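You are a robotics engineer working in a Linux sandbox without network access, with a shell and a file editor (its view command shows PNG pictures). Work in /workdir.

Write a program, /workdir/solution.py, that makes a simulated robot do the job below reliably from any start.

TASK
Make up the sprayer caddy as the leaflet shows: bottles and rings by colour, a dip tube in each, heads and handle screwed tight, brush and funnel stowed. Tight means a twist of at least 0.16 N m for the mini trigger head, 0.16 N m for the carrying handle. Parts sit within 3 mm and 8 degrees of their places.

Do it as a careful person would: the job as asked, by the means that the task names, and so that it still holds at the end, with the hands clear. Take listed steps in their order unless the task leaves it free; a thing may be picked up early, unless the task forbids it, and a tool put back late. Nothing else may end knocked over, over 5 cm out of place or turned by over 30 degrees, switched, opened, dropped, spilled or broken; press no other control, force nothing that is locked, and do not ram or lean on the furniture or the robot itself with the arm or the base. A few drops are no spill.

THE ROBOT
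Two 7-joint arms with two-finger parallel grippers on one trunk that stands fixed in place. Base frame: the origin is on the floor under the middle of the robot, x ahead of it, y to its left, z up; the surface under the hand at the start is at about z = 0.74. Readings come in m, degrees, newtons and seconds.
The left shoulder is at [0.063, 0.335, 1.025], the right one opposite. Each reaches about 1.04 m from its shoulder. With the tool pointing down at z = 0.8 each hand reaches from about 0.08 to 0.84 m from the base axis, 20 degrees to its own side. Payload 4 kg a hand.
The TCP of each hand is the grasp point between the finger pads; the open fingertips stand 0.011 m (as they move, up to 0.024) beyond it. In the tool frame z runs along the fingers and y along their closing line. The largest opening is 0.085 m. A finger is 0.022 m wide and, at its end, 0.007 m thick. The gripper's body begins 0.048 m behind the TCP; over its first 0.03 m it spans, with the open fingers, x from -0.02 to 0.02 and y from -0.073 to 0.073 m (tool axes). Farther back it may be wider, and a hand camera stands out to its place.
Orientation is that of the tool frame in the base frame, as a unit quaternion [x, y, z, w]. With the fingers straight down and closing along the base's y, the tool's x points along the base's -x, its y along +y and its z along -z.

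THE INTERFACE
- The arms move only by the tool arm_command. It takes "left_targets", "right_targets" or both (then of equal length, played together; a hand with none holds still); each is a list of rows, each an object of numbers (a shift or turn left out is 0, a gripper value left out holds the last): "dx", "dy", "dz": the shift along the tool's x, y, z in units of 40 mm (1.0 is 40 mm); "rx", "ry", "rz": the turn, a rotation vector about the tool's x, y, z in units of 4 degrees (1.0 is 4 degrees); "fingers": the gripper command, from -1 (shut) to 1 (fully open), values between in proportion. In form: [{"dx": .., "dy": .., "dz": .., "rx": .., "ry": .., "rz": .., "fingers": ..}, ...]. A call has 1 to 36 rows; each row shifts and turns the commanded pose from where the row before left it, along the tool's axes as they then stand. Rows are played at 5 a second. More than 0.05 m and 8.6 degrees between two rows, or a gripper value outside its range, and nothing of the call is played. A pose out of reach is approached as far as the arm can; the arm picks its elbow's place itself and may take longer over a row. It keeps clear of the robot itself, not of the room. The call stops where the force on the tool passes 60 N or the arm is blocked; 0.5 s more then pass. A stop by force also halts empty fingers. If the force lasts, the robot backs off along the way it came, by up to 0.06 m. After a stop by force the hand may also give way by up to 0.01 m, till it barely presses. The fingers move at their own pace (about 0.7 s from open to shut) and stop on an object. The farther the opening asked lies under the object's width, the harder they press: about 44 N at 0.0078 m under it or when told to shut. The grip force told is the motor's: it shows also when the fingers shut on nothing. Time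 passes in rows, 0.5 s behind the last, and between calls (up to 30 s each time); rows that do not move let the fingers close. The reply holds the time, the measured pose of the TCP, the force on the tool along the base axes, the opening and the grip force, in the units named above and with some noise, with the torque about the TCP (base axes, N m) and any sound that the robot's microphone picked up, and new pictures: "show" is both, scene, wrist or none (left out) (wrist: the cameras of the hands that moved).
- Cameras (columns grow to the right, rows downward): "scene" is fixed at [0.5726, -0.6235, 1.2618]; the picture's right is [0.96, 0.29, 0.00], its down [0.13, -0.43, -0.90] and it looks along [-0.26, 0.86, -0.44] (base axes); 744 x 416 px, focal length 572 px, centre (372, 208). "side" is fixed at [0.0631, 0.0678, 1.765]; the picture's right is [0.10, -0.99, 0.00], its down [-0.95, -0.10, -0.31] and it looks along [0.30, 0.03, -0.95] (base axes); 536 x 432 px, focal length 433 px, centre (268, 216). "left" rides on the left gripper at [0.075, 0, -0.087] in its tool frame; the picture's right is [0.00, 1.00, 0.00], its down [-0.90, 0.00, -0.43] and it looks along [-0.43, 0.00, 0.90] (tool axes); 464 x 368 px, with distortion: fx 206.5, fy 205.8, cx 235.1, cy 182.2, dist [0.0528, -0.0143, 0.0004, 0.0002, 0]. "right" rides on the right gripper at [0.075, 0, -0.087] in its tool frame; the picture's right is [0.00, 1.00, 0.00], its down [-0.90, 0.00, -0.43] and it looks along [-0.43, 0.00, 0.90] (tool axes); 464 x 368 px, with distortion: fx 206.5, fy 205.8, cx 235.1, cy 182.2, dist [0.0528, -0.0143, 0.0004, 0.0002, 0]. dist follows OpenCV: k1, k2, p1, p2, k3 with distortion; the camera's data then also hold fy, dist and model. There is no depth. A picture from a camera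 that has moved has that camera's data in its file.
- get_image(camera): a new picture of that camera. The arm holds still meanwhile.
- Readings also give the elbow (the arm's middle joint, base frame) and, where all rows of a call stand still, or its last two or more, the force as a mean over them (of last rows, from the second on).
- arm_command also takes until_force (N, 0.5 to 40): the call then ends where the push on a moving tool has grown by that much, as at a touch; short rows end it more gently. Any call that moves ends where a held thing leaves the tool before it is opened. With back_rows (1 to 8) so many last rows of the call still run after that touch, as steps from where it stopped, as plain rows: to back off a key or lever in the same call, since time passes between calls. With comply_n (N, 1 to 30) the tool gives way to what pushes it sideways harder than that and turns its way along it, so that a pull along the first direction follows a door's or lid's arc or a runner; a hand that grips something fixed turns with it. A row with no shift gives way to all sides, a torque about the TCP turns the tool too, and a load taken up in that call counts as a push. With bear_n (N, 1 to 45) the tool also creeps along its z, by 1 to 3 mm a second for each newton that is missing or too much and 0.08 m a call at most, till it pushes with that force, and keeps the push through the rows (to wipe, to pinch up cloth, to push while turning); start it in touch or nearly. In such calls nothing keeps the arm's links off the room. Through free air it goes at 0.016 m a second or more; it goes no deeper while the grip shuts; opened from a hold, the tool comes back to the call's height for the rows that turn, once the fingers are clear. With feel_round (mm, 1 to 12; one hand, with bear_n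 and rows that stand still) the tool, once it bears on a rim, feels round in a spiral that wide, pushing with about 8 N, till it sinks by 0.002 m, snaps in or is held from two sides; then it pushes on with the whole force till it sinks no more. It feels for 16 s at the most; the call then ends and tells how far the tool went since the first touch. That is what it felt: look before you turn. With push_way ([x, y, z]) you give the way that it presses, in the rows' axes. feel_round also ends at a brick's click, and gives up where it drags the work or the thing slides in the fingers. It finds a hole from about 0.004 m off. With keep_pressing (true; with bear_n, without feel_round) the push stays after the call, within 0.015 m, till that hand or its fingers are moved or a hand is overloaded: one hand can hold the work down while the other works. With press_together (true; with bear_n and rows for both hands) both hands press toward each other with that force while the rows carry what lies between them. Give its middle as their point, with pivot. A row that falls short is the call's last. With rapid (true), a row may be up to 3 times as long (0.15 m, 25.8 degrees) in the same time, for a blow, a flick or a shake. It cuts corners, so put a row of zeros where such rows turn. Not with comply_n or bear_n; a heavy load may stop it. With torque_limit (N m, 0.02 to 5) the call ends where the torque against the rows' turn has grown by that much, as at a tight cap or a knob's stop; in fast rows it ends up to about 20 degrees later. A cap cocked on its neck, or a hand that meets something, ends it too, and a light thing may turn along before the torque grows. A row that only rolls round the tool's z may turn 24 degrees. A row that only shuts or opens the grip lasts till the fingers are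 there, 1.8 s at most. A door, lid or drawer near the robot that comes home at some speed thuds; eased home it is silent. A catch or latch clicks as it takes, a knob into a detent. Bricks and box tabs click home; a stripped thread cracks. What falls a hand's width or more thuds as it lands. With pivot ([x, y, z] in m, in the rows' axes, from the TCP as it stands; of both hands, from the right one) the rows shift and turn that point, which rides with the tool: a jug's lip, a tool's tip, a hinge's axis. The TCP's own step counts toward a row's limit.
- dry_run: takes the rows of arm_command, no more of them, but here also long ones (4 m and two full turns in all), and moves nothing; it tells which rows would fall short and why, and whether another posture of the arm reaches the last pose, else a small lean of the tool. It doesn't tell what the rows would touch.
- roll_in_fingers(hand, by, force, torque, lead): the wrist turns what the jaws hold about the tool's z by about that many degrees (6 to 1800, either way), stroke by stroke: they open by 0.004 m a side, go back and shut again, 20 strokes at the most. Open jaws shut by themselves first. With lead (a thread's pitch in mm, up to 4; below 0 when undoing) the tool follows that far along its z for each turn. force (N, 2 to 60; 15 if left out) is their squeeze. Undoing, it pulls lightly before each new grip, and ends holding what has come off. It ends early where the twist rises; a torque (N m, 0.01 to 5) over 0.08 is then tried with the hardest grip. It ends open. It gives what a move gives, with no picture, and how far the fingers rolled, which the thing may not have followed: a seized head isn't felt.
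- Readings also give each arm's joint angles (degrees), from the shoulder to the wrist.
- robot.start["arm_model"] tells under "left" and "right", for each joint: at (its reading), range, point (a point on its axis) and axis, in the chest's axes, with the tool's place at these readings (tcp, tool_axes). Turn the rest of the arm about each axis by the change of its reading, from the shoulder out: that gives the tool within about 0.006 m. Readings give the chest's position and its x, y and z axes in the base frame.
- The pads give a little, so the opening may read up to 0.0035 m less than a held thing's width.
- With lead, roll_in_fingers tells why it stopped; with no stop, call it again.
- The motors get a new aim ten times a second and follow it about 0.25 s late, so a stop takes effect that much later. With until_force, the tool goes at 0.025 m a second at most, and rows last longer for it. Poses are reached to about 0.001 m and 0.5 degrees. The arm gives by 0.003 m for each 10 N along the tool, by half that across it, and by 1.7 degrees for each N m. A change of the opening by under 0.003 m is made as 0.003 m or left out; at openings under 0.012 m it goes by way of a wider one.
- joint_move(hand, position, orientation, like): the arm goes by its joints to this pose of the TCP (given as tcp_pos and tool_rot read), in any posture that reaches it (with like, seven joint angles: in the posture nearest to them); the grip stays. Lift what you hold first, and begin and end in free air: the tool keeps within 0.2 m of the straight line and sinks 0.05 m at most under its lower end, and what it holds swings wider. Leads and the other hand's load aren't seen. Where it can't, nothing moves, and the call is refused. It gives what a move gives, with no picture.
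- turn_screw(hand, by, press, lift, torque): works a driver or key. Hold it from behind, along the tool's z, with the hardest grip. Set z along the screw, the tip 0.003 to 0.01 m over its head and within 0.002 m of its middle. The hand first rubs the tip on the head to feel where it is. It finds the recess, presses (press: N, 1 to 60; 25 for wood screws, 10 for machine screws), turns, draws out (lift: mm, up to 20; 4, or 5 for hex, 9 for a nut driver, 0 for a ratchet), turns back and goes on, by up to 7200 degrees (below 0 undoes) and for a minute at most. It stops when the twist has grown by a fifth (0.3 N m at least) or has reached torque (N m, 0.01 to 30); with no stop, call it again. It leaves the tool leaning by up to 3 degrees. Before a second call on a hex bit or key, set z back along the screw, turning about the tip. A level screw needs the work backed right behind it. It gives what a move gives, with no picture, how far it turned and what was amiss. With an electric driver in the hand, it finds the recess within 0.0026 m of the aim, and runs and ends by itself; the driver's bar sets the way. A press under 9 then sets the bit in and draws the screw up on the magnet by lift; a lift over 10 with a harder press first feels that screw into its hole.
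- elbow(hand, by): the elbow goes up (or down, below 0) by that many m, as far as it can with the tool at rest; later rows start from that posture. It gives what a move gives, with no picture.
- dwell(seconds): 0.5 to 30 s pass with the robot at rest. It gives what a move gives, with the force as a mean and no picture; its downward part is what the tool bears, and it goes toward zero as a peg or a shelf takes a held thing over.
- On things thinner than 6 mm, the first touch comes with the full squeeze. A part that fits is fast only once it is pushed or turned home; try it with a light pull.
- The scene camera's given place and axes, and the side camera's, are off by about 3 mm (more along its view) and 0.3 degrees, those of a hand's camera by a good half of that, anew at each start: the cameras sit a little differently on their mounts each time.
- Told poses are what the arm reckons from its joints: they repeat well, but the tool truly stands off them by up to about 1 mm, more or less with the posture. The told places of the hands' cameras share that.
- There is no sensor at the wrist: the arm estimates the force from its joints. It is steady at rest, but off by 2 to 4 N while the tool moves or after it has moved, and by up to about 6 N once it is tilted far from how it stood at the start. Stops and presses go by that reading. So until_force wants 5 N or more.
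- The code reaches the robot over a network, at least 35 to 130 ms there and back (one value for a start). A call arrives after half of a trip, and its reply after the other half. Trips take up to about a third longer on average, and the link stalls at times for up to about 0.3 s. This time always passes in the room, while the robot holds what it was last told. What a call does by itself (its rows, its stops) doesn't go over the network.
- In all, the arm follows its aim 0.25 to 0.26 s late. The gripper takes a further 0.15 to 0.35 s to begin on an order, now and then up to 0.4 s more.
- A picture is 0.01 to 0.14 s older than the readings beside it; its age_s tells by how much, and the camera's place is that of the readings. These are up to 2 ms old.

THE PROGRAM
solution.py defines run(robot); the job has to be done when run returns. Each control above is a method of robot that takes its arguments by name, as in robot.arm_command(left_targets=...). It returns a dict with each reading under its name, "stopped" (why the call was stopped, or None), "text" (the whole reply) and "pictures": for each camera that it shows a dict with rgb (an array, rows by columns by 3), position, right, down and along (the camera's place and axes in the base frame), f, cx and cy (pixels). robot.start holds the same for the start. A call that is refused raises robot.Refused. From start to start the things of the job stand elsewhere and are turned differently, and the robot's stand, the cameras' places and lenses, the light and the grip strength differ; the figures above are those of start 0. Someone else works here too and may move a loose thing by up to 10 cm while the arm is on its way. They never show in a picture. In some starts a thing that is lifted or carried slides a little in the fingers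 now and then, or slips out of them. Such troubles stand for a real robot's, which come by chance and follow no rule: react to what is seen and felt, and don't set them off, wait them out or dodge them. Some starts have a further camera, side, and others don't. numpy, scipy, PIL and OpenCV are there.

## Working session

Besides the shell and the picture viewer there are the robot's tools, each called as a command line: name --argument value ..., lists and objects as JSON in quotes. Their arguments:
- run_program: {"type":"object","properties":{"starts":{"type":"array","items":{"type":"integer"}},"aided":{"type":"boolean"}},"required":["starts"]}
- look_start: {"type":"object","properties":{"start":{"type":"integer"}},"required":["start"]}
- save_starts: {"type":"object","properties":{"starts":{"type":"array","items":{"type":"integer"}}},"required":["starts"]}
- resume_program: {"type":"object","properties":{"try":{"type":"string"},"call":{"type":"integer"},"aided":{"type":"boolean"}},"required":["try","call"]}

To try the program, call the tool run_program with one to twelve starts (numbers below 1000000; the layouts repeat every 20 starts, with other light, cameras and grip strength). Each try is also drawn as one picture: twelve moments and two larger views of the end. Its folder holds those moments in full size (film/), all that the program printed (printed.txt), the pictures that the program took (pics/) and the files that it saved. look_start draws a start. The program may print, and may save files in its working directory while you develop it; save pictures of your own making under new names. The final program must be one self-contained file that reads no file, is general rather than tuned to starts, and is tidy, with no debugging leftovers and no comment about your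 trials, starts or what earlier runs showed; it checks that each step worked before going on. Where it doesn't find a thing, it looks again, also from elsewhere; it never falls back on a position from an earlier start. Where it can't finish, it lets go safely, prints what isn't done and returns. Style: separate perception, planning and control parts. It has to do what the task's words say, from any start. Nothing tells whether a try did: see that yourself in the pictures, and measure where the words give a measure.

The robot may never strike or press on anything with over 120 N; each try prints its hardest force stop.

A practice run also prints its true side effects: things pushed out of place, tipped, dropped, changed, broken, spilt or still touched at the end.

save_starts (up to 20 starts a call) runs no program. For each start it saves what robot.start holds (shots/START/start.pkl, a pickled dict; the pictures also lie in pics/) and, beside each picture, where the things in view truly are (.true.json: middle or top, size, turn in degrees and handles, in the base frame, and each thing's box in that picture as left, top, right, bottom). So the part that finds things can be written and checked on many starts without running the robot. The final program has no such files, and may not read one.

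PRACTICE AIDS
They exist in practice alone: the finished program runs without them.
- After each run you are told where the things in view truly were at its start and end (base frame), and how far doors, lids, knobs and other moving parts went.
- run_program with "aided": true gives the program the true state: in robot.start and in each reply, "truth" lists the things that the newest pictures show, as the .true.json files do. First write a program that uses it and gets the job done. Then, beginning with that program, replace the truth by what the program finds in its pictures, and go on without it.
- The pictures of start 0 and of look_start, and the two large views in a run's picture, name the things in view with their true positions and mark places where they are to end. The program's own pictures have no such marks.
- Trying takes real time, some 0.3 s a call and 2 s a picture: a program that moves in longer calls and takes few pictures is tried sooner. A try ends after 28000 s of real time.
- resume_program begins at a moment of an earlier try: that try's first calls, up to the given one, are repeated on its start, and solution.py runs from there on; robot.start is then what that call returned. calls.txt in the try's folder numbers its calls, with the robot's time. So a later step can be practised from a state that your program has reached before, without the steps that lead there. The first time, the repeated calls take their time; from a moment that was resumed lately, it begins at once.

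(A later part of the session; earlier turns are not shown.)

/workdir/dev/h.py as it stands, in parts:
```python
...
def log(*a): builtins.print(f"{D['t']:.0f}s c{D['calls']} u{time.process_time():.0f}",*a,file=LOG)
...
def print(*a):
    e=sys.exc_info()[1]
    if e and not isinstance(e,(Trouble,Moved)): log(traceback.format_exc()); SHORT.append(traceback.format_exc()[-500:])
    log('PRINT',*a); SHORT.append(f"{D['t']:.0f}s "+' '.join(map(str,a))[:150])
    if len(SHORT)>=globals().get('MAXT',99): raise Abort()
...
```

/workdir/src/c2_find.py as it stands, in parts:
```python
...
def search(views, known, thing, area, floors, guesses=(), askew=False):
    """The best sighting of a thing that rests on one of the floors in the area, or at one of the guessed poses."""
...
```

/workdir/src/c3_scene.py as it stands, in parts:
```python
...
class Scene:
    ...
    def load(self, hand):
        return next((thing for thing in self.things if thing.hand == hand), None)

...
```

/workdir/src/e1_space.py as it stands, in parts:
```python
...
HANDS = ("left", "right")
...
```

View /workdir/v/m.png

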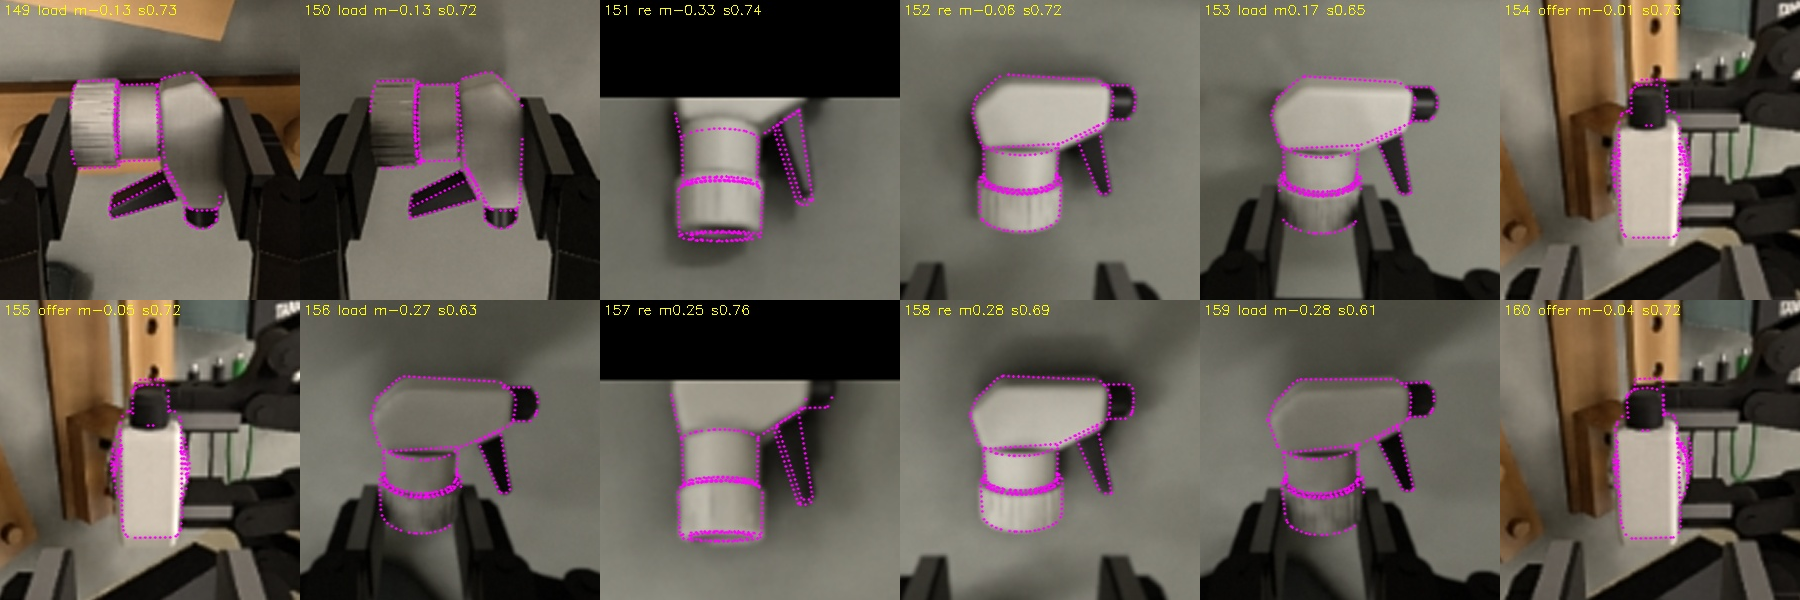

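```bash
cd /workdir; cat src/c2_find.py | sed -n 1,200p; cat dev/cp.py dev/wl.py
```

```text
# ======================================================================================
# Perception: finding things
# ======================================================================================

def table_profile(views, xs, ys):
    """Each view's log colours on a grid over the table top; NaN where the view does not show it."""
    points = box(xs, ys, [TABLE])
    grids = []
    for view in views:
        pixels, depth = view.project(points)
        colours = np.log(sample(cv2.GaussianBlur(view.rgb.astype(np.float32), (0, 0), 0.8), pixels) + 12)
        colours[~view.covers(pixels, depth) | (sample(view.masked.astype(np.float32), pixels) > 0)] = np.nan
        grids.append(colours.reshape(len(xs), len(ys), 3))
    return np.array(grids)


def typical(samples):
    """For each row, the median of its valid samples, or 0 where there are too few."""
    return np.array([np.median(row[np.isfinite(row)]) if np.isfinite(row).sum() > 25 else 0.0 for row in samples])


def mount_error(views):
    """How a hand's camera sits off its told place, from where its pictures show the hand's own fingers."""
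    first = views[0]
    fingers = Thing("fingers", pads_shape(first.openings[first.hand]), np.eye(4), hand=first.hand)
    fit_edges([Unknown(fingers, 2.0, 0.02, pivot=CAMERA[:3, 3])], views, blurs=COARSE)
    camera = invert(first.tools[first.hand]) @ first.pose
    return invert(camera) @ invert(fingers.pose) @ camera


def find_wall(views):
    """The y of the wall on the left, from the dark line at its foot; None if no such line shows."""
    ys = np.arange(0.36, 0.76, 0.002)
    grids = table_profile(views, np.arange(0.3, 0.85, 0.005), ys).mean(axis=3)
    valleys = np.minimum(grids[..., 16:], grids[..., :-16]) - grids[..., 8:-8]
    depths = typical(valleys.reshape(-1, len(ys) - 16).T)
    return ys[np.argmax(depths) + 8] if depths.max() > 0.025 else None


def find_edge(views):
    """The x of the table's near edge, from the change of colour there; None if no clear change shows."""
    xs = np.arange(0.212, 0.42, 0.002)
    grids = table_profile(views, xs, np.arange(-0.25, 0.42, 0.005))
    changes = np.linalg.norm(grids[:, 4:] - grids[:, :-4], axis=3)
    changes = typical(changes.swapaxes(0, 1).reshape(len(xs) - 4, -1))
    return xs[np.argmax(changes) + 2] if changes.max() > 0.25 else None


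class Evidence:
    """What some views say for or against each tone, leaving out what known things account for."""

    def __init__(self, views, known):
        self.views, self.known = list(views), list(known)
        self._maps = {}

    def only(self, views):
        part = Evidence(views, self.known)
        part._maps = self._maps
        return part

    def map(self, view, tone):
        """From -1 (not that tone) to 1 for each pixel; 0 where the pixel tells nothing."""
        if (view, tone) not in self._maps:
            values = view.tone(tone).astype(np.float32) / 255
            values = values * 1.6 - 0.6 if tone == "white" else values * 2 - 1
            alike = {"black", "dark"} if tone in ("black", "dark") else None if tone == "print" else {tone}
            backdrops = [thing for thing in self.known if thing.kind == "leaflet"]
            explained = view.silhouette(self.known, alike) | view.silhouette(backdrops)
            if tone == "orange":
                values[view.silhouette(self.known, {"wood"}) & (values < 0.9)] = -0.5
            values[explained] = np.minimum(values[explained], 0)
            values[view.masked] = 0
            self._maps[view, tone] = values
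        return self._maps[view, tone]

    def layer(self, tone, height, xs, ys):
        """The views' mean evidence for a tone on a level grid."""
        points = box(xs, ys, [height])
        total, count = np.zeros(len(points), np.float32), np.zeros(len(points), np.float32)
        for view in self.views:
            pixels, depth = view.project(points)
            values = sample(self.map(view, tone), pixels) * view.covers(pixels, depth)
            total += values
            count += values != 0
        return ((total - 0.5) / (count + 0.5)).reshape(len(xs), len(ys))

    def match(self, thing, poses):
        """For each pose, how well the thing's tones meet the pictures (-1 to 1), and how much of it was seen."""
        skin = thing.shape.skin
        total, seen = np.zeros((2, len(skin), len(poses)))
        for view in self.views:
            placed = view.tools[thing.hand] @ poses if thing.hand else poses
            R, t = placed[:, :3, :3], placed[:, :3, 3]
            sight = np.argmax((np.einsum("nji,nj->ni", R, view.eye - t) - thing.shape.centre) @ Shape.SIGHTS.T, axis=1)
            for k, (tone, (points, areas)) in enumerate(skin.items()):
                world = points @ R.transpose(0, 2, 1) + t[:, None]
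                pixels, depth = view.project(world)
                share = areas[sight] * view.covers(pixels, depth)
                if not share.any():
                    continue
                if len(poses) == 1:
                    share[0] *= ~view.hidden(world[0], self.known)
                values = sample(self.map(view, tone), pixels)
                total[k] += np.sum(share * np.where(share > 0, values, np.maximum(values, 0)), axis=1)
                seen[k] += np.sum(np.maximum(share, 0) * np.where(values == 0, 0.3, 1), axis=1)
        return all_of(total / (seen + 0.2)) - 0.1 / (seen.mean(axis=0) + 0.2), seen.mean(axis=0)


def all_of(scores):
    """Joins the scores of several tones so that none of them may be missing."""
    return 0.6 * np.mean(scores, axis=0) + 0.4 * np.min(scores, axis=0)


def resting_poses(thing, floor, askew):
    """Poses in which the thing rests on a floor or, if askew, leans at any angle, with its centre over the origin."""
    shape, turns, ups = thing.shape, KINDS[thing.kind].turns, KINDS[thing.kind].ups
    if askew:
        ups = spread_directions(20) if turns else [turn(Y, angle) @ Z for angle in range(0, 181, 20)]
    poses = []
    for up in ups:
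        period = 360 if abs(up[2]) < 0.999 else 360 / turns if turns else 1
        step = np.clip(np.degrees(0.008 / shape.radius) * (1.7 if thing.kind == "head" or askew else 1), 3, 30)
        for yaw in np.arange(0, period, step):
            R = turn(Z, yaw) @ swing(up, Z)
            poses.append(pose([*-(R @ shape.centre)[:2], floor - (shape.corners @ R[2]).min()], R))
    return np.array(poses)


def propose(evidence, thing, poses, area, count):
    """Slides each pose over the area and returns the placings that the evidence favours most."""
    cell = np.clip(thing.shape.radius / 20, 4 * MM, 10 * MM)
    rim = int(1.1 * thing.shape.radius / cell) + 3
    xs, ys = (np.arange(low - rim * cell, high + rim * cell, cell) for low, high in area.T)
    rows, columns = len(xs) - 2 * rim, len(ys) - 2 * rim
    layers, found = {}, []
    for T in poses:
        from_above = Shape.SIGHTS @ T[2, :3] > 0.75
        votes = np.zeros((len(thing.shape.skin), rows, columns), np.float32)
        for k, (tone, (points, areas)) in enumerate(thing.shape.skin.items()):
            weights = areas[from_above].mean(axis=0)
            count_here = 10 + 50 // len(votes)
            marks = (np.arange(count_here) + 0.5) * np.abs(weights).sum() / count_here
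            chosen = np.searchsorted(np.cumsum(np.abs(weights)), marks)
            for point, inside in zip(carry(T, points[chosen]), weights[chosen] > 0):
                level = round(max(point[2], TABLE) / (2 * cell))
                if (tone, level) not in layers:
                    layer = evidence.layer(tone, level * 2 * cell, xs, ys)
                    layers[tone, level] = {True: layer, False: -np.maximum(layer, 0)}
                i, j = np.round(point[:2] / cell).astype(int) + rim
                votes[k] += layers[tone, level][inside][i:i + rows, j:j + columns]
            votes[k] /= max(1, np.sum(weights[chosen] > 0))
        votes = all_of(votes)
        peaks = np.argwhere((votes == cv2.dilate(votes, np.ones((7, 7), np.uint8))) & (votes > -0.9))
        for i, j in peaks[np.argsort(-votes[tuple(peaks.T)])[:8]]:
            found.append((votes[i, j], shifted(T, [xs[i + rim], ys[j + rim], 0])))
    found.sort(key=lambda entry: -entry[0])
    return np.array([T for _, T in found[:count]]).reshape(-1, 4, 4)


def difference(thing, A, B):
    """How far the thing's surface moves, at most, between two poses; turns that cannot be seen do not count."""
    turns, shape = KINDS[thing.kind].turns, thing.shape
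    if not turns:
        ends = np.array([[0, 0, shape.low[2]], [0, 0, shape.high[2]]])
        return np.linalg.norm(carry(A, ends) - carry(B, ends), axis=1).max()
    corners = box(*np.c_[shape.low, shape.high])
    return min(np.linalg.norm(carry(A, corners) - carry(B @ pose(rotation=turn(Z, 360 * k / turns)), corners), axis=1).max()
               for k in range(turns))


def distinct(thing, poses, apart, count):
    """The first poses that differ from all those before them."""
    kept = []
    for T in poses:
        if all(difference(thing, T, other) > apart for other in kept):
            kept.append(T)
            if len(kept) == count:
                break
    return np.array(kept).reshape(-1, 4, 4)


def jitter(thing, poses, shift, tilt, random):
    """The poses, each moved at random and turned about the thing's centre."""
    spins = Rotation.from_rotvec(np.radians(tilt) * random.normal(size=(len(poses), 3))).as_matrix()
    centres = poses[:, :3, :3] @ thing.shape.centre + poses[:, :3, 3]
    moved = poses.copy()
    moved[:, :3, :3] = spins @ poses[:, :3, :3]
    moved[:, :3, 3] = centres - moved[:, :3, :3] @ thing.shape.centre + np.multiply(shift, MM) * random.normal(size=centres.shape)
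    return moved


def climb(evidence, thing, poses, shift, tilt, rounds=6, tries=14):
    """Improves each pose's match by ever smaller random steps; the best come first."""
    random = np.random.default_rng(1)
    for scale in np.geomspace(1, 0.25, rounds):
        trials = jitter(thing, np.repeat(poses, tries, axis=0), scale * np.array(shift), scale * np.array(tilt), random)
        trials[::tries] = poses
        scores = evidence.match(thing, trials)[0]
        if not thing.hand:
            lowest = (trials[:, 2, :3] @ thing.shape.corners.T).min(axis=1) + trials[:, 2, 3]
from dv import *
class FakeRobot:
    Refused=Exception
    def __init__(s,start): s.start=start
def load_cp(run,call):
    cp=pickle.load(open(sorted(glob.glob(f'/workdir/runs/{run}*/cp/{call}.pkl'))[0],'rb')); j=Job(FakeRobot(cp['start'])); sc=j.scene
    sc.bench=Bench(cp['wall'],cp.get('edge')); sc.things=[make(k,P,c) for k,P,c,h in cp['things']]; j.body.mounts=cp['mounts']
    for x,(i,spin,done) in zip(sc.slots,cp['slots']): x.part=None if i is None else sc.things[i]; x.spin=spin; x.done=done; x.wound=x.fit.winding*done
    return j
def load_views(run,want,fixed=False):
    out={}; f=open(sorted(glob.glob(f'/workdir/runs/{run}*/views.pkl'))[0],'rb')
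    while True:
        try: i,cam,pic,png,mount,tools,openings,col,things=pickle.load(f)
        except EOFError: return out
        if i in want and cam in HANDS or fixed and cam not in HANDS:
            v=View(dict(pic,rgb=cv2.imdecode(png,1)),mount,cam if cam in HANDS else None,tools,openings,col); v.things=[make(k,P,c).at(P,h) for k,P,c,h in things]; out[i if cam in HANDS else cam]=v
def sd(st): return st and (f"{st.hand} tilt {angle_between(st.tool[:3,2],-Z):.0f} w{st.grasp.width/MM:.0f} at {st.tool[:3,3]} cost {st.cost:.2f}" if isinstance(st,Stop) else f"meet {st.taker} {st.cost:.2f}")
from cp import *
R=pickle.load(open('/workdir/dev/wit.pkl','rb'))
def mk(e):
    i,cam,pic,png,mount,tools,openings,col,things=e
    v=View(dict(pic,rgb=cv2.imdecode(png,1)),mount,cam if cam in HANDS else None,tools,openings,col); v.things=[make(k,P,c).at(P,h) for k,P,c,h in things]; v.index=i; return v
```

```bash
cd /workdir; sed -n 150,290p src/c1_vision.py; grep -h "offered" runs/03[01]_start*/log.txt | awk '{print $5,$6,$7,$8,$9,$10,$11,$12,$13,$14,$15,$16}' | grep head | cut -c1-70
```

```text
                paper = cv2.morphologyEx(cv2.blur(value, (3, 3)), cv2.MORPH_CLOSE, np.ones((61, 61), np.uint8))
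                fit = ramp(cv2.blur(value, (5, 5)) / np.maximum(paper, 0.8), 0.85, 0.65)
            elif name == "white":
                fit = ramp(value / self._table_level(saturation, value), 1.03, 1.25) * ramp(saturation, 0.3, 0.18)
            else:
                fit = ramp(value, *((0.55, 0.38) if name == "black" else (0.7, 0.3))) * ramp(saturation * value, 0.2, 0.12)
            self._tones[name] = (255 * fit).astype(np.uint8)
        return self._tones[name]


# ======================================================================================
# Perception: fitting the edges of models to pictures
# ======================================================================================

FINE = (2.0, 1.3, 0.9, 0.7)     # how far, in pixels, edges are looked for in the rounds of a fit
MEDIUM = (3.0, *FINE)
COARSE = (4.0, *MEDIUM)


def visible_edges(view, thing, others, step=2.5):
    """Points along the thing's visible edges: place, pixel, outward normal in the picture, depth and tone."""
    T = view.placed(thing)
    edges, owners, sharp = thing.shape.edges
    to_eye = unit(carry(invert(T), view.eye) - edges[:, 0])
    facing = np.einsum("nkj,nj->nk", edges[:, 2:], to_eye)
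    outline = facing[:, 0] * facing[:, 1] < 0
    keep = outline | (sharp & (facing.min(axis=1) > 0.1))
    edges, owners, outline, facing = edges[keep], owners[keep], outline[keep], facing[keep]
    starts, ends = carry(T, edges[:, 0]), carry(T, edges[:, 1])
    lengths = np.linalg.norm(view.project(ends)[0] - view.project(starts)[0], axis=1).clip(0, 400)
    limits = np.r_[0, np.cumsum(lengths)]
    step = max(step, limits[-1] / 600)
    marks = np.arange(step / 2, limits[-1], step)
    index = np.searchsorted(limits, marks) - 1
    along = (ends - starts)[index]
    points = starts[index] + along * ((marks - limits[index]) / lengths[index])[:, None]
    pixels, depth = view.project(points)
    normals = unit(view.project(points + 0.2 * MM * unit(along))[0] - pixels) @ [[0, 1], [-1, 0]]
    outward = np.sum(edges[:, 2:] * np.abs(facing[:, ::-1, None]), axis=1)[index] @ T[:3, :3].T
    normals *= np.sign(np.sum((view.project(points + 0.2 * MM * unit(outward))[0] - pixels) * normals, axis=1) + 1e-9)[:, None]
    keep = view.covers(pixels, depth, 4)
    keep[keep] = ~view.hidden(points[keep], [thing])
    keep[keep] = ~view.hidden(points[keep], [other for other in others if other is not thing])
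    if thing.kind != "fingers":
        keep[keep] = ~view.hidden(points[keep], view.grippers, slack=-1 * MM)
    else:
        local = carry(invert(T), points)
        keep &= (local[:, 2] > thing.shape.low[2] + 0.1 * MM) | (local[:, 0] > thing.shape.high[0] - 0.1 * MM)
    if not thing.hand:
        keep &= points[:, 2] > TABLE - 3 * MM
    shaded = ("white", "milky") if thing.hand else ()
    tones = np.array([None if face.tone in shaded else face.tone for face in thing.shape.faces], object)[owners]
    is_mark = owners >= len(thing.shape.solids)
    tones[~outline & ~is_mark] = None
    return points[keep], pixels[keep], normals[keep], depth[keep], tones[index][keep]


def edge_candidates(view, pixels, normals, tones, reach):
    """Offsets along the normals, in pixels, where the picture has an edge, and how much each one counts."""
    offsets = np.arange(-reach - 1.5, reach + 1.6, 0.5)
    line = pixels[:, None] + offsets[:, None] * normals[:, None]
    beside = (normals @ [[0, 1], [-1, 0]])[:, None]
    image = view.rgb.astype(np.float32)
    profile = sum(sample(image, line + k * beside) for k in (-1, 0, 1)) / 3
    contrast = np.linalg.norm(profile[:, 3:] - profile[:, :-3], axis=2)
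    before, peak, after = contrast[:, :-2], contrast[:, 1:-1], contrast[:, 2:]
    places = (offsets[:-3] + 0.75)[1:-1] + 0.25 * np.clip((after - before) / np.maximum(2 * peak - before - after, 1e-6), -1, 1)
    relative = peak / (profile.mean(axis=2)[:, 2:-3] + 40)
    weights = np.where((peak > before) & (peak >= after), ramp(relative, 0.025, 0.16), 0)
    neighbours = cv2.dilate(peak.astype(np.float32), np.ones((1, 11), np.uint8))
    weights *= ramp(peak / np.maximum(neighbours, 1e-6), 0.15, 0.6)
    best = np.argsort(-weights, axis=1)[:, :5]
    places, weights = np.take_along_axis(places, best, 1), np.take_along_axis(weights, best, 1)
    drop = np.zeros_like(weights)
    for tone in set(tones) - {None}:
        rows = tones == tone
        spots = pixels[rows, None] + places[rows, :, None] * normals[rows, None]
        inside, outside = (sample(view.tone(tone), spots + k * normals[rows, None]) / 255 for k in (-1.7, 1.7))
        drop[rows] = inside - outside
    return places, weights * np.interp(drop, [-0.5, 0, 0.5], [0.15, 0.45, 1.0])


@dataclass(eq=False)
class Unknown:
    """A thing whose pose is sought, with the spread (mm and degrees, along its frame's parent axes) it may have."""
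    thing: Thing
    shift: tuple
    tilt: tuple
    pivot: np.ndarray = None
    support: float = 0.0      # share of its visible edges that the pictures bear out
    seen: int = 0             # number of visible edge points


def nudge(T, change, pivot):
    R = Rotation.from_rotvec(change[3:]).as_matrix()
    return pose(pivot + R @ (T[:3, 3] - pivot) + change[:3], R @ T[:3, :3])


def fit_edges(unknowns, views, others=(), blurs=MEDIUM):
    """Moves the unknowns' things so that their edges meet the pictures' edges, from coarse to fine."""
    things = [unknown.thing for unknown in unknowns]
    others = things + [other for other in others if other not in things]
    spreads = [np.r_[np.broadcast_to(u.shift, 3) * MM, np.radians(np.broadcast_to(u.tilt, 3))] for u in unknowns]
    prior = np.concatenate(spreads) ** -2.0
    moved = np.zeros(len(prior))
    pivots = [u.thing.centre if u.pivot is None else np.array(u.pivot, float) for u in unknowns]
    for blur in blurs:
        blocks = []
        for (k, unknown), view in itertools.product(enumerate(unknowns), views):
            thing = unknown.thing
            points, pixels, normals, depth, tones = visible_edges(view, thing, others)
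            if not len(points):
                continue
            rays = (pixels - view.middle) / view.focal
            pull = np.c_[normals, -np.sum(normals * rays, axis=1)] @ view.pose[:3, :3].T * (view.focal[0] / depth)[:, None]
            parent = view.tools[thing.hand] if thing.hand else np.eye(4)
            J = np.zeros((len(points), len(prior)))
            J[:, 6 * k:6 * k + 3] = pull @ parent[:3, :3]
            J[:, 6 * k + 3:6 * k + 6] = np.cross(points - carry(parent, pivots[k]), pull) @ parent[:3, :3]
            blocks.append((unknown, J, *edge_candidates(view, pixels, normals, tones, np.ceil(2.5 * blur))))
        if not blocks:
            break
        J, places, weights = (np.vstack([block[i] for block in blocks]) for i in (1, 2, 3))
        change = np.zeros(len(prior))
        for _ in range(6):
            odds = weights * np.exp(-0.5 * ((places - (J @ change)[:, None]) / blur) ** 2)
            total = odds.sum(axis=1)
            target = np.sum(odds * places, axis=1) / np.maximum(total, 1e-9)
            weighted = J.T * total / (total + 0.12) / (0.5 + 0.6 * blur) ** 2
            change = np.linalg.solve(weighted @ J + np.diag(prior), weighted @ target - prior * moved)
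        moved += change
        for k, thing in enumerate(things):
            thing.pose = nudge(thing.pose, change[6 * k:6 * k + 6], pivots[k])
            pivots[k] = pivots[k] + change[6 * k:6 * k + 3]
    for unknown in unknowns:
        met = [ramp(weights, 0.03, 0.3) * np.exp(-0.5 * ((places - (J @ change)[:, None]) / 0.8) ** 2)
               for owner, J, places, weights in blocks if owner is unknown]
        unknown.seen = sum(len(rows) for rows in met)
        unknown.support = sum(rows.max(axis=1).sum() for rows in met) / max(unknown.seen, 1)


head m-0.21 s0.73 d[-3.1 -0.2 -0.2] r[-5.2 -2. -3.3] v89 ov106 
head m0.23 s0.72 d[-1.3 -2.6 1.5] r[ 1.3 -0. 2.8] v115 ov130
head m-0.45 s0.68 d[-1.9 0.3 -0.3] r[-1.2 -1.1 2.8] v89 ov106 
head m0.14 s0.66 d[-4.1 -0.7 0.7] r[-0.4 0.3 2.7] v99 ov115 
head m-0.25 s0.67 d[-0.8 1.5 -2.2] r[-0.3 -4.8 1.7] v120 ov136 
head m-0.30 s0.66 d[-3.2 5.2 3.1] r[ 5.3 -1.1 6.2] v90 ov107
head m0.13 s0.72 d[-0.3 -0.7 0.2] r[-3.6 -0.5 -0.6] v135 ov146 
head m-0.03 s0.62 d[ 1.5 -5.2 -2.1] r[ 5.1 1. 12.7] v150
head m-0.40 s0.78 d[-2.9 -0.4 -0.6] r[-1.2 0.8 -0.3] v88 ov105 
head m-0.06 s0.72 d[-0.7 0.2 0.8] r[ 1.4 -0.6 -0.4] v98 ov114
head m0.24 s0.67 d[ 2.1 2.2 -1. ] r[-3.5 3. 0.6] v111
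head m-0.33 s0.76 d[-0.5 -1.1 1.6] r[-0.9 0. -0.6] v89 ov104 
head m0.15 s0.67 d[ 1.7 -3.8 -3.9] r[ 3.6 -5.2 6.6] v121
head m0.01 s0.71 d[ 1.6 0.2 -2. ] r[-3.5 0.3 -0.4] v136
head m-0.01 s0.71 d[ 5.8 -1.3 -4.8] r[-3.9 2.9 -2. ] v89
head m0.11 s0.70 d[-6.2 -0.3 -1.9] r[-0.5 -3.6 0.4] v117 ov131 
head m-0.44 s0.73 d[-0.6 -1.1 0. ] r[-3.4 -1.9 -2. ] v140
head m-0.02 s0.77 d[ 1.5 -3.9 0.3] r[-3.3 -0.2 -6.6] v88 ov105
head m-0.09 s0.79 d[ 0.2 -0.1 -0.3] r[-3.7 0.3 0.3] v98 ov114
head m0.02 s0.72 d[ 2.9 1.2 -2.2] r[8.7 1.4 2.5] v154 ov164
head m-0.35 s0.72 d[ 0.1 4.4 -1.8] r[-4. 1.8 -0.6] v94 ov109
head m0.15 s0.67 d[ 1.5 1.8 -1.3] r[-3.5 -0.8 0.6] v107 ov119
head m0.07 s0.72 d[ 0.8 0.3 -1.2] r[-2.6 1.2 -2.3] v119 ov129
head m0.11 s0.70 d[ 5.2 2.5 -2.5] r[-3.8 2.7 1.4] v129 ov138
head m-0.05 s0.74 d[ 1.6 -0.8 0.6] r[-1.8 -1.2 1. ] v96
head m-0.21 s0.74 d[ 0.4 -0.8 1.8] r[-1.1 1.2 0.7] v107 ov122
head m0.05 s0.64 d[0. 1.1 1.7] r[-2.1 -2.4 3. ] v118 ov132
head m0.05 s0.68 d[ 0.5 -3.4 2. ] r[-1. -2.3 -6.3] v89
head m-0.20 s0.70 d[ 0.2 -0.3 0.4] r[-2.1 -1.9 -0.6] v99 ov115
head m-0.11 s0.72 d[-1.2 -0.2 0.8] r[-2.5 -0.5 -0.1] v117 ov131 
head m-0.00 s0.77 d[ 1. -1.6 0.6] r[-2.4 -1.1 -4. ] v102
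head m-0.20 s0.78 d[ 0.2 0.7 -0.1] r[-2.8 0.5 2.1] v112 ov130
head m-0.09 s0.71 d[0.1 1.9 0.2] r[ 2.3 0.9 -1.4] v122 ov140
head m-0.34 s0.67 d[-3.1 -0.6 1.6] r[-0.1 1.6 -7.3] v101 ov118 
head m-0.03 s0.68 d[ 3.2 1.8 -4.7] r[-2.7 3.3 0.1] v120 ov139
head m0.05 s0.74 d[ 2.3 1.1 -1.6] r[-1.6 1.5 4.7] v139 ov160
head m0.06 s0.66 d[ 3.1 -1.1 -3.3] r[-3.8 4.3 -3.4] v151 ov173
head m-0.26 s0.73 d[ 1.3 -1.8 4.3] r[-2.8 2.3 1.4] v115 ov128
head m-0.09 s0.72 d[-1. -1. 1.3] r[-1.4 0.3 -1.4] v132 ov146 
head m-0.11 s0.69 d[-3.2 2.1 -0.1] r[-1.2 1.2 3.9] v147 ov160 
head m-0.10 s0.62 d[-0.4 -4. -1.5] r[-1.4 -2.1 3.8] v112 ov120 
head m-0.08 s0.75 d[ 0. -0.8 -0. ] r[-0.1 -1.4 0.4] v122
head m-0.26 s0.72 d[-3.7 -2. 1.7] r[-2.3 -1.6 -0.7] v132 ov140 
head m-0.01 s0.73 d[-8.9 -1.9 -1.1] r[-0. -0.8 1.2] v148 ov154 
head m-0.05 s0.72 d[-8.6 -1.4 -1. ] r[1.1 0.6 1. ] v150
head m-0.04 s0.72 d[-7.9 -1.1 -1.6] r[ 2.4 -1.9 -1. ] v157
head m-0.06 s0.72 d[-8.4 -2.4 -1.8] r[ 2.3 -1.2 1.3] v159 ov161
head m0.02 s0.66 d[-7.9 -2.1 -2.2] r[-1.3 -3.7 0.5] v166 ov166 
head m0.05 s0.72 d[-8.7 -3.3 -2.3] r[-2.3 -2.7 2.5] v168 ov167 
head m0.05 s0.73 d[-7.7 0.2 -3.8] r[-2.8 -6. -4.6] v175 ov172 
head m0.03 s0.75 d[-0.9 -0.7 0.2] r[ 1.9 0.5 -2.3] v125 ov143
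head m0.34 s0.69 d[-1.2 3.5 -0.4] r[1.5 2.9 5.4] v103 ov121 
head m0.08 s0.68 d[1. 1.3 1.7] r[-3.4 -4.4 0.7] v130 ov151 
head m-0.22 s0.68 d[ 0.1 -0.2 -0.1] r[-3.3 0.5 4.1] v110 ov128
head m0.05 s0.65 d[-7.8 2.7 -4.3] r[-1.2 -5.8 -4.4] v110 ov125 
head m-0.20 s0.77 d[ 1.1 2.2 -2.3] r[-7.7 -5.3 -2.2] v103 ov121
head m0.00 s0.70 d[ 0.3 -0.8 -1.4] r[ 1.6 -0.9 3.6] v127
head m-0.12 s0.59 d[-5. -1.1 3.7] r[3.1 5.7 1.4] v165 ov175 
head m-0.32 s0.63 d[-1.4 0.2 -1.8] r[-6.3 1.4 1.4] v183 ov193 
head m-0.64 s0.62 d[ 1. -2. 0.8] r[-1.8 -3.1 -1.3] v193 ov203
```

```bash
cd /workdir; sed -n 200,305p src/c2_find.py; cat dev/dv.py; sed -n 1,200p dev/h.py | cut -c1-260
```

```text
            lowest = (trials[:, 2, :3] @ thing.shape.corners.T).min(axis=1) + trials[:, 2, 3]
            scores -= 40 * np.maximum(TABLE - 1 * MM - lowest, 0)
        scores = scores.reshape(-1, tries)
        poses = trials.reshape(-1, tries, 4, 4)[np.arange(len(poses)), scores.argmax(axis=1)]
    return poses[np.argsort(-scores.max(axis=1))]


@dataclass
class Sighting:
    thing: Thing
    match: float = -1.0     # of its tones
    support: float = 0.0    # of its edges
    edges: int = 0          # how many points on its edges the views should show
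    in_sight: bool = False  # whether they show enough of its place to tell

    @property
    def quality(self):
        return 0.4 * self.match + 0.6 * self.support

    @property
    def weight(self):
        """How much of the pictures it explains."""
        return (self.support - 0.35) * self.edges

    @property
    def credible(self):
        if not self.thing.hand and self.thing.lowest < TABLE - 12 * MM:
            return False
        return self.support >= (0.3 if self.thing.kind == "leaflet" else np.interp(self.match, [-0.25, 0.15], [0.52, 0.41]))


def examine(evidence, thing, shift, tilt, pivot=None, blurs=MEDIUM):
    """Fits the thing's edges from where it is thought to be, and judges the result."""
    unknown = Unknown(thing, shift, tilt, pivot)
    fit_edges([unknown], evidence.views, evidence.known, blurs=blurs)
    match, seen = evidence.match(thing, thing.pose[None])
    return Sighting(thing, match[0], unknown.support * min(1, unknown.seen / 30), unknown.seen,
                    unknown.seen >= 30 and seen[0] > 0.3)


def judge(evidence, thing):
    """How well the views bear out a thing just where it is."""
    return examine(evidence, thing.at(thing.pose, thing.hand), 0.01, 0.01, blurs=FINE[-1:])


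def stands(thing):
    return thing.pose[2, 2] > 0.9999


def freedom(thing):
    """How far (mm) and about which axes (degrees) a resting thing may differ from a rough pose."""
    spread = min(12, np.degrees(0.005 / thing.shape.radius))
    if stands(thing):
        return (3, 3, 0.7), (0.01, 0.01, spread)
    return (3, 3, 3), (spread if thing.kind in ("head", "funnel") else spread / 2,) * 3


def polish(evidence, sighting, shift, tilt, tries=3):
    """Starts the fit anew from nearby and look-alike poses, in case it stuck short of the best one."""
    random, thing = np.random.default_rng(2), sighting.thing
    changes = [np.eye(4)]
    if thing.kind == "head":
        changes += [pose(rotation=turn(Z, roll)) for roll in (18, -18)]
    elif thing.kind == "handle" and not thing.hand and not stands(thing):
        changes.append(turned(np.eye(4), Y, 180, thing.shape.centre))
    for k in range(len(changes) + tries):
        thing = sighting.thing
        T = thing.pose @ changes[k] if k < len(changes) else jitter(thing, thing.pose[None], shift, tilt, random)[0]
        sighting = max(sighting, examine(evidence, thing.at(T, thing.hand), shift, tilt), key=lambda option: option.quality)
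    return sighting


def is_vacant(thing, poses, known):
    """For each pose, whether no known thing is there already."""
    centres = poses[:, :3, :3] @ thing.shape.centre + poses[:, :3, 3]
    vacant = np.ones(len(poses), bool)
    for other in known if len(poses) else ():
        if not other.hand:
            vacant &= other.shape.distance(carry(invert(other.pose), centres)) > -2 * MM
            vacant &= (other.kind != thing.kind) | (np.linalg.norm(centres - other.centre, axis=1) > 15 * MM)
    return vacant


def search(views, known, thing, area, floors, guesses=(), askew=False):
    """The best sighting of a thing that rests on one of the floors in the area, or at one of the guessed poses."""
    kind, evidence = thing.kind, Evidence(views, known)
    count = 2 if askew or kind in ("leaflet", "rack", "board") else 1

    def around(T):
        return evidence.only(view for view in views if view.covers(*view.project(carry(T, thing.shape.centre)), border=-60))

    poses = np.vstack([resting_poses(thing, floor, askew) for floor in floors])
    if kind == "leaflet":
        poses = poses[poses[:, 0, 0] > 0.85]
    poses = propose(evidence, thing, poses, area, 600 * count)
    many = dict(head=6, funnel=2).get(kind, 1)
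    poses = poses[is_vacant(thing, poses, known)]
    poses = poses[np.argsort(-evidence.match(thing, poses)[0])] if len(poses) else poses
    poses = distinct(thing, poses[:200 * count], max(15 * MM, 0.2 * thing.shape.radius), 5 * many * count)
    poses = [climb(around(T), thing, T[None], *freedom(thing.at(T)))[0] for T in poses]
    poses.sort(key=lambda T: -around(T).match(thing, np.array([T, T]))[0][0])
    sightings = [examine(around(T), thing.at(T), *freedom(thing.at(T))) for T in poses[:(2 + many) * count] + list(guesses)]
    best = max(sightings, key=lambda sighting: (sighting.credible, sighting.quality), default=Sighting(thing))
    if best.in_sight:
        best = polish(around(best.thing.pose), best, *freedom(best.thing), tries=4 * (many > 1) * (1 + (best.support < 0.62)))
    return best
"""development helpers for perception"""
import os; os.environ["OMP_NUM_THREADS"]=os.environ["OPENBLAS_NUM_THREADS"]="1"
import sys,pickle,glob,time,os
sys.path.insert(0,'/workdir/dev')
for f in [f[9:] for f in sorted(glob.glob('/workdir/src/*.py'))]: exec(compile(open('/workdir/'+f).read(),'/workdir/'+f,'exec'))
from mont import montage
np.set_printoptions(precision=3,suppress=True,linewidth=170)
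def load(r):
    if isinstance(r,int): r=f"01{6+r//10}_start{r}/"[:-1]; return pickle.load(open(f"/workdir/runs/{r}/log.pkl","rb"))
    return pickle.load(open(sorted(glob.glob(f"/workdir/runs/{r}*/log.pkl"))[0],"rb"))
def mkview(p,mount=None):
    st=p['state']; tools={h:pose(st[h+'_tcp_pos'],Rotation.from_quat(st[h+'_tool_rot']).as_matrix()) for h in('left','right')}
    return View(p,np.eye(4) if mount is None else mount,p['cam'] if p['cam'] in tools else None,tools,{h:st[h+'_opening'] for h in tools})
def overlay(view,things,others=(),sc=3,around=None,half=None,size=None):
    im=cv2.resize(view.rgb,None,fx=sc,fy=sc,interpolation=cv2.INTER_CUBIC); allp=[]
    for t in things:
        _,px,_,_,_=visible_edges(view,t,list(things)+list(others),step=1.5); allp.append(px)
        for u in px: cv2.circle(im,tuple(np.round(((u+.5)*sc-.5)*16).astype(int)),10,(255,0,255),-1,cv2.LINE_AA,4)
    if around is not None:
        c,d=view.project(np.array(around)); r=half*view.focal[0]/d*sc; c=(c+.5)*sc-.5; k=size/(2*r)
        im=cv2.warpAffine(im,np.array([[k,0,size/2-k*c[0]],[0,k,size/2-k*c[1]]]),(size,size),flags=cv2.INTER_AREA if k<1 else cv2.INTER_LINEAR)
    return im
def closeup(view,thing,others=(),size=300,pad=1.15):
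    c=carry(view.placed(thing),thing.shape.centre); half=thing.shape.radius*pad
    d=view.project(c)[1]; sc=max(1,min(8,int(np.ceil(size/(2*half*view.focal[0]/max(d,.02))))))
    return overlay(view,[thing],others,sc,c,half,size)
def truths(L):
    T={}
    for p in L:
        t=p['start'].get('truth') if p['tag']=='start' else p.get('truth')
        t=(t['things'] if isinstance(t,dict) else t) or []
        for k in t: T[(k['name'],tuple(k['centre']))]=k
    return list(T.values())
def calib(views):
    h=views[0].hand
    th=Thing('fingers',pads_shape(views[0].openings[h]),np.eye(4),hand=h)
    u=Unknown(th,2.0,0.02,pivot=[0.075,0,-0.087]); fit_edges([u],views,blurs=(4,3,2,1.3,.9,.7))
    C=invert(views[0].tools[h])@views[0].pose
    return invert(C)@invert(th.pose)@C,u
def true_things(L):
    out=[]
    for k in truths(L):
        n=k['name']; c=n.split()[0]
        if k['tilt']>3: continue
        T=pose([*k['centre'][:2],k['foot_top_z'][0]],turn(Z,k['yaw']))
        if 'caddy' in n: out.append(Thing('caddy',SH('caddy'),T))
        elif 'bottle' in n: out.append(Thing('bottle',SH('bottle',c),T,c))
        elif 'ring' in n: out.append(Thing('ring',SH('ring',c),T,c))
        elif 'tube' in n: out.append(Thing('tube',SH('tube'),T))
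        elif 'brush' in n: out.append(Thing('brush',SH('brush'),T))
        elif 'funnel' in n: out.append(Thing('funnel',SH('funnel'),T))
    return out
@lru_cache(maxsize=None)
def SH(k,*a): return shape_of(k,*a)
def st(L,c):
    S=L[0]['start']
    if c not in S['pictures']: return None
    p=dict(S['pictures'][c]); p['cam']=c; p['state']=S; return mkview(p)
def survey_views(s,idx=(1,2,3,4,5,6,12,13),fixed=True):
    L=load(s); M={'left':calib([mkview(L[i]) for i in (3,5)])[0],'right':calib([mkview(L[i]) for i in (4,12)])[0]}
    V=[mkview(L[i],M[L[i]['cam']]) for i in idx]
    return L,V,[v for v in (st(L,'scene'),st(L,'side')) if v],M
# ---- development harness ----
import sys,time,pickle,os,traceback,builtins,resource
np.set_printoptions(precision=4,suppress=True,linewidth=200,legacy='1.25')
D=dict(calls=0,pics=0,t=0,job=None,truth=[],n=0); LOG=open('log.txt','w',buffering=1); VIEWS=open('views.pkl','wb'); T0=time.time()
def log(*a): builtins.print(f"{D['t']:.0f}s c{D['calls']} u{time.process_time():.0f}",*a,file=LOG)
SHORT=[]
class Abort(BaseException): pass
def print(*a):
    e=sys.exc_info()[1]
    if e and not isinstance(e,(Trouble,Moved)): log(traceback.format_exc()); SHORT.append(traceback.format_exc()[-500:])
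    log('PRINT',*a); SHORT.append(f"{D['t']:.0f}s "+' '.join(map(str,a))[:150])
    if len(SHORT)>=globals().get('MAXT',99): raise Abort()
class Proxy:
    def __init__(s,r): s.r=r; s.start=r.start; s.Refused=r.Refused
    def __getattr__(s,n):
        def f(**k):
            try: r=getattr(s.r,n)(**k)
            except s.Refused as e: log('REFUSED',n,str(e)[:200]); raise
            finally: D['calls']+=1
            D['t']=r.get('time_s',D['t'])
            if r.get('truth'): t=r['truth']; D['truth']=t['things'] if isinstance(t,dict) else t
            if n=='get_image': D['pics']+=1
            else:
                h=k.get('hand') or ('left' if 'left_targets' in k else 'right'); rows=k.get(h+'_targets',[])
                extra=[l[:160] for l in r['text'].split('\n') if not l.startswith(('left_','right_','chest','time_s')) and not any(w in l for w in('joints allow','stops so far','hardest press of'))]
                log('   .',n[:5],h[0],len(rows),{a:b for a,b in k.items() if a in('until_force','bear_n','torque_limit')} or '',np.array(r[h+'_tcp_pos']),'F',r[h+'_force'],'Mz',r[h+'_torque'][2],'w',r[h+'_opening'],r[h+'_grasp_force'],'q',np.round(r[h+'_joint 
            return r
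        return f
def dump_things(): return [(t.kind,t.pose.copy(),t.colour,t.hand) for t in D['job'].scene.things]
def picture(tag,view,things,others):
    os.makedirs('ov',exist_ok=True); t=things[0]; c=carry(view.placed(t),t.shape.centre); u,d=view.project(c); r=max(28,min(200,1.5*t.shape.radius*view.focal[0]/max(d,.03))); k=300/(2*r)
    im=cv2.warpAffine(view.rgb,np.array([[k,0,150-k*u[0]],[0,k,150-k*u[1]]]),(300,300),flags=cv2.INTER_CUBIC)
    for t in things:
        for p in visible_edges(view,t,others,step=max(1.5,5/k))[1]: cv2.circle(im,tuple(np.round(((p-u)*k+150)*16).astype(int)),12,(255,0,255),-1,cv2.LINE_AA,4)
    D['n']+=1; cv2.putText(im,f"{D['n']} {tag}",(3,14),0,.45,(255,255,0),1); cv2.imwrite(f"ov/{D['n']:03d}.jpg",im[...,::-1]); return f"ov{D['n']}"
def wrap_method(cls,name,after=None,before=None):
    f=getattr(cls,name)
    def g(self,*a,**k):
        b=before(self,*a,**k) if before else None
        r=f(self,*a,**k)
        if after: after(self,r,b,*a,**k)
        return r
    setattr(cls,name,g)
def dp(A,B): return f"d{((B[:3,3]-A[:3,3])*1000).round(1)} r{np.degrees(rotation_vector(B[:3,:3]@A[:3,:3].T)).round(1)}"
def terr(thing,P):
    c=carry(P,thing.shape.centre); k=[t for t in D['truth'] if thing.kind in t['name'] and (not thing.colour or thing.colour in t['name'])]
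    k=min(k,key=lambda t:np.linalg.norm(np.array(t['centre'])-c),default=None)
    return '' if k is None or np.linalg.norm(k['centre']-c)>.05 else f"truth-est {((k['centre']-c)*1000).round(1)} tilt {k.get('tilt')}"
def sg(s): return f"m{s.match:.2f} s{s.support:.2f}"
def _view(self,r,b,camera,pic):
    r.index=D['pics']; pickle.dump((r.index,camera,{k:v for k,v in pic.items() if k!='rgb'},cv2.imencode('.png',r.rgb)[1],self.mounts.get(camera,np.eye(4)),r.tools,r.openings,r.table_colour,dump_things() if D['job'] else []),VIEWS); VIEWS.flush()
wrap_method(Body,'view',_view)
wrap_method(Body,'calibrate',lambda s,r,b,h,v:log('calib',h,(r[:3,3]*1000).round(2)))
_search=search
def search(views,known,thing,*a,**k):
    r=_search(views,known,thing,*a,**k); v=min(views,key=lambda v:np.linalg.norm(v.project(r.thing.centre)[0]-[232,150])+1e3*(v.hand is None))
    log('search',r.thing.name,sg(r),r.credible,r.thing.centre,f'tilt {angle_between(r.thing.pose[:3,2],Z):.0f}',terr(r.thing,r.thing.pose),picture('find '+sg(r),v,[r.thing],known)); return r
_examine=examine
def examine(*a,**k): D['last']=r=_examine(*a,**k); return r
_judge=judge
def judge(*a):
    last=D['last']; r=_judge(*a); D['judged']=r
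    if r.thing.hand is None: D['last']=last; r.in_sight and r.support<.4 and log(' latest',r.thing.name,sg(r))
    return r
_polish=polish
def polish(*a,**k): D['last']=r=_polish(*a,**k); return r
wrap_method(Scene,'recheck',lambda s,r,b,t,v,near:log(' recheck',t.name,r,sg(D['last']),dp(b,t.pose),terr(t,t.pose),f'v{v[-1].index}',picture('re '+sg(D['last']),v[-1],[t],s.things) if (not r or t is D.get('target')) else ''),lambda s,t,v,near:t.pose.copy())
wrap_method(Scene,'measure_load',lambda s,r,b,t,v,h:log(' load',t.name,sg(r),dp(b[0],r.thing.pose),(t.pose[:3,3]*1000).round(1),terr(t,v.placed(t)),f'v{v.index}','SLID'*(h.pose is not b[0]),f'px{v.shift(t.at(b[1],t.hand),t):.1f}',picture('load '+sg(r),v,[r.thi
wrap_method(Scene,'measure_offered',lambda s,r,b,t,v:log(' offered',t.name,sg(r),dp(t.pose,r.thing.pose),f'v{v[-1].index}',picture('offer '+sg(r),v[-1],[r.thing],s.others(t))))
wrap_method(Scene,'aim',lambda s,r,b,slot,v:log(' aim',r[:3,3],dp(s.seat(slot),r),v and picture('aim',v[-1],[x.part for x in s.slots[::-1] if x.pocket==slot.pocket and x.part and slot.kind in ON_BOTTLE] or [s.one('caddy')],s.things)))
wrap_method(Scene,'inspect',lambda s,r,b,slot,v:log(' inspect',slot.name,r,sg(D['last']),dp(slot.part.pose,D['last'].thing.pose),terr(slot.part,slot.part.pose),f'v{v[-1].index}',picture('insp '+sg(D['last']),v[-1],[D['last'].thing],s.others(slot.part))))
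wrap_method(Hands,'put_away',None,lambda s,p:log('PUTAWAY',p.name))
wrap_method(Hands,'retighten',None,lambda s,slot:log('RETIGHTEN',slot.name))
def sd(st): return f"{st.hand} tilt {angle_between(st.tool[:3,2],-Z):.0f} w{st.grasp.width/MM:.0f} at {st.tool[:3,3]} cost {st.cost:.2f} open {st.opening:.3f} rise {st.rise:.3f}"
wrap_method(Hands,'take',None,lambda s,p,st,lr:(D.update(target=p),log('TAKE',p.name,sd(st),lr)))
wrap_method(Hands,'hand_over',None,lambda s,p,m:log('HANDOVER',p.name,m.taker,m.place[:3,3],f'{m.cost:.2f}'))
wrap_method(Hands,'set_down',None,lambda s,p,st:log('SETDOWN',p.name,sd(st)))
wrap_method(Hands,'fit',lambda s,r,b,p,slot,st:(log('DONE',slot.name),checkpoint()),lambda s,p,slot,st:log('FIT',slot.name,sd(st)))
wrap_method(Hands,'press_in',lambda s,r,b,p,slot,st:log(' in:',slot.kind,r,'calls',D['calls']-b,dp(st.tool,s.body.tool(st.hand)),'seat',st.place[:3,3]),lambda *a:D['calls'])
wrap_method(Hands,'tighten',lambda s,r,b,slot,*a:log(' tight',slot.kind,f'from {b:.0f} turned {slot.wound:.0f} spin {wrap(slot.spin):.0f}'),lambda s,slot,*a:slot.spin)
wrap_method(Hands,'wind',lambda s,r,b,slot,h,*a,**k:log(f'  wind {slot.wound:.1f} twist {s.body.twist(h)} w{s.body.opening(h)}'))
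wrap_method(Body,'track',None,lambda s,h,g,*a:log('    . off',((s.tool(h)[:3,3]-g[:3,3])*1000).round(1)) if gap(s.tool(h),g)>.0012 else 0)
wrap_method(Job,'hunt',lambda s,r,b,*a:log('HUNT',*a,s.wanted(*a)))
wrap_method(Hands,'has_caught',lambda s,r,b,*a:log(' CAUGHT',r))
wrap_method(Hands,'start_thread',lambda s,r,b,slot,h,a:log(' THREAD',r,f'sunk {(b-s.body.tool(h)[2,3])*1000:.1f} wound {slot.wound:.0f}'),lambda s,slot,h,a:s.body.tool(h)[2,3])
if globals().get('WITNESS'): wrap_method(Hands,'press_in',None,lambda s,p,slot,st:slot.kind in WITNESS and log(' witness',slot.kind,f"v{s.body.look('scene').index}"))
if globals().get('PULL'): wrap_method(Hands,'start_thread',lambda s,r,b,slot,h,a:r and slot.pocket in PULL and s.has_caught(slot,h))
wrap_method(Scene,'register',lambda s,r,b,v:log(' register',r,sg(D['last']),((v.pose[:3,3]-b[:3,3])*1000).round(1)),lambda s,v:v.pose.copy())
wrap_method(Scene,'cross_check',lambda s,r,b,t,o,a,h:log(' cross',t.name,t.pose is not b,sg(D['last']),D['last'].edges,dp(a.tools[t.hand]@b,a.tools[t.hand]@D['last'].thing.pose),f'v{o.index} v{a.index}',picture('cross '+sg(D['last']),a,[D['last'].thing],s.othe
def checkpoint():
    j=D['job']; sc=j.scene; os.makedirs('cp',exist_ok=True)
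    pickle.dump(dict(things=dump_things(),slots=[(sc.things.index(x.part) if x.part else None,x.spin,x.done) for x in sc.slots],wall=sc.bench.wall,edge=sc.bench.edge,mounts=j.body.mounts,colours=j.body.table_colours,start={k:v for k,v in D['start'].items() if 
wrap_method(Job,'survey',lambda s,r,b:(log('SURVEYED wall',s.scene.bench,len(s.scene.things)),checkpoint()))
def run(robot):
    cv2.setNumThreads(1); p=Proxy(robot); D['start']=robot.start; cp=None
    log('cameras',list(robot.start['pictures']))
    if globals().get('NOSIDE'): robot.start['pictures'].pop('side',None)
    if RESUME:
        cp=pickle.load(open(f'/workdir/runs/{RESUME[0]}/cp/{RESUME[1]}.pkl','rb')); D['start']=p.start=cp['start']; D['calls']=cp['calls']
    try:
        D['job']=j=Job(p)
        if cp:
            j.body.readings=robot.start; j.body.aims={h:j.body.tool(h) for h in HANDS}; sc=j.scene; sc.bench=Bench(cp['wall'],cp.get('edge')); sc.things=[make(k,P,c) for k,P,c,h in cp['things']]; j.body.mounts=cp['mounts']; j.body.table_colours=cp['colours']; 
            for x,(i,spin,done) in zip(sc.slots,cp['slots']): x.part=None if i is None else sc.things[i]; x.spin=spin; x.done=done; x.wound=x.fit.winding*done
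        if 'ONLY0' in globals(): globals()['ONLY']=ONLY0(j)
        for x in j.scene.slots:
            if not ONLY(x): x.failures=99
        if 'setup' in globals(): setup(j)
        j.run()
    except Abort: pass
    except Exception: log(traceback.format_exc()); SHORT.append(traceback.format_exc()[-900:])
    builtins.print('\n'.join(SHORT[-14:]),f"\nsim {D['t']:.0f} cpu {time.process_time():.0f} real {time.time()-T0:.0f} calls {D['calls']} mem {resource.getrusage(0).ru_maxrss//1024}")
```

```bash
cd /workdir; cat > dev/t62.py <<'E'
from cp import *
import re
cases=[]
for d in sorted(glob.glob('/workdir/runs/029_*')+glob.glob('/workdir/runs/03[01]_*')):
    L=open(d+'/log.txt').read().split('\n'); want=[]
    for i,l in enumerate(L):
        m=re.search(r' offered (\w+.*?) m.* v(\d+)',l)
        if m:
            nxt=next((x for x in L[i+1:] if ' load ' in x or 'PRINT' in x),'')
            want.append((int(m.group(2)),l,nxt))
    raw={}; f=open(d+'/views.pkl','rb')
    while True:
        try: e=pickle.load(f)
        except EOFError: break
        if e[1] in HANDS: raw[e[0]]=e
    for v,l,nxt in want:
        taker=raw[v][1]; own=max(k for k in raw if k<v and raw[k][1]!=taker)
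        tk=[k for k in (v-1,v) if k in raw and raw[k][1]==taker and k>own]
        after=raw.get(v+1) if ' load ' in nxt else None
        cases.append(dict(run=d[14:],line=l,nxt=nxt,own=raw[own],taker=[raw[k] for k in tk],after=after))
pickle.dump(cases,open('/workdir/dev/offers.pkl','wb')); print(len(cases))
from collections import Counter
print(Counter(c['line'].split()[4] for c in cases)); print([ (c['run'],c['nxt'][:90]) for c in cases if 'PRINT' in c['nxt']])
E
python3 dev/t62.py
```

```text
122
Counter({'head': 86, 'handle': 29, 'funnel': 6, 'brush': 1})
[('030_start37', '1328s c772 u73 PRINT Trouble: the left hand does not see the handle where it is held out.'), ('030_start37', '1344s c783 u73 PRINT Trouble: the left hand does not see the handle where it is held out.'), ('030_start37', '1409s c826 u78 PRINT Trouble: the left hand does not see the handle where it is held out.'), ('030_start37', '1423s c837 u79 PRINT Trouble: the left hand does not see the handle where it is held out.'), ('030_start37', '1486s c877 u83 PRINT Trouble: the left hand does not see the handle where it is held out.'), ('030_start37', '1500s c888 u84 PRINT Trouble: the left hand does not see the handle where it is held out.'), ('031_start38', '1256s c751 u104 PRINT Trouble: the left hand did not get hold of the head.'), ('031_start38', '1278s c767 u104 PRINT Trouble: the left hand did not get hold of the head.'), ('031_start38', '1343s c807 u108 PRINT Trouble: the left hand did not get hold of the head.'), ('031_start38', '1365s c823 u109 PRINT Trouble: the left hand did not get hold of the head.'), ('031_start38', '1428s c863 u112 PRINT Trouble: the left hand did not get hold of the head.'), ('031_start38', '1450s c879 u113 PRINT Trouble: the left hand did not get hold of the head.'), ('031_start38',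 '1513s c919 u115 PRINT Trouble: the left hand did not get hold of the head.')]
```

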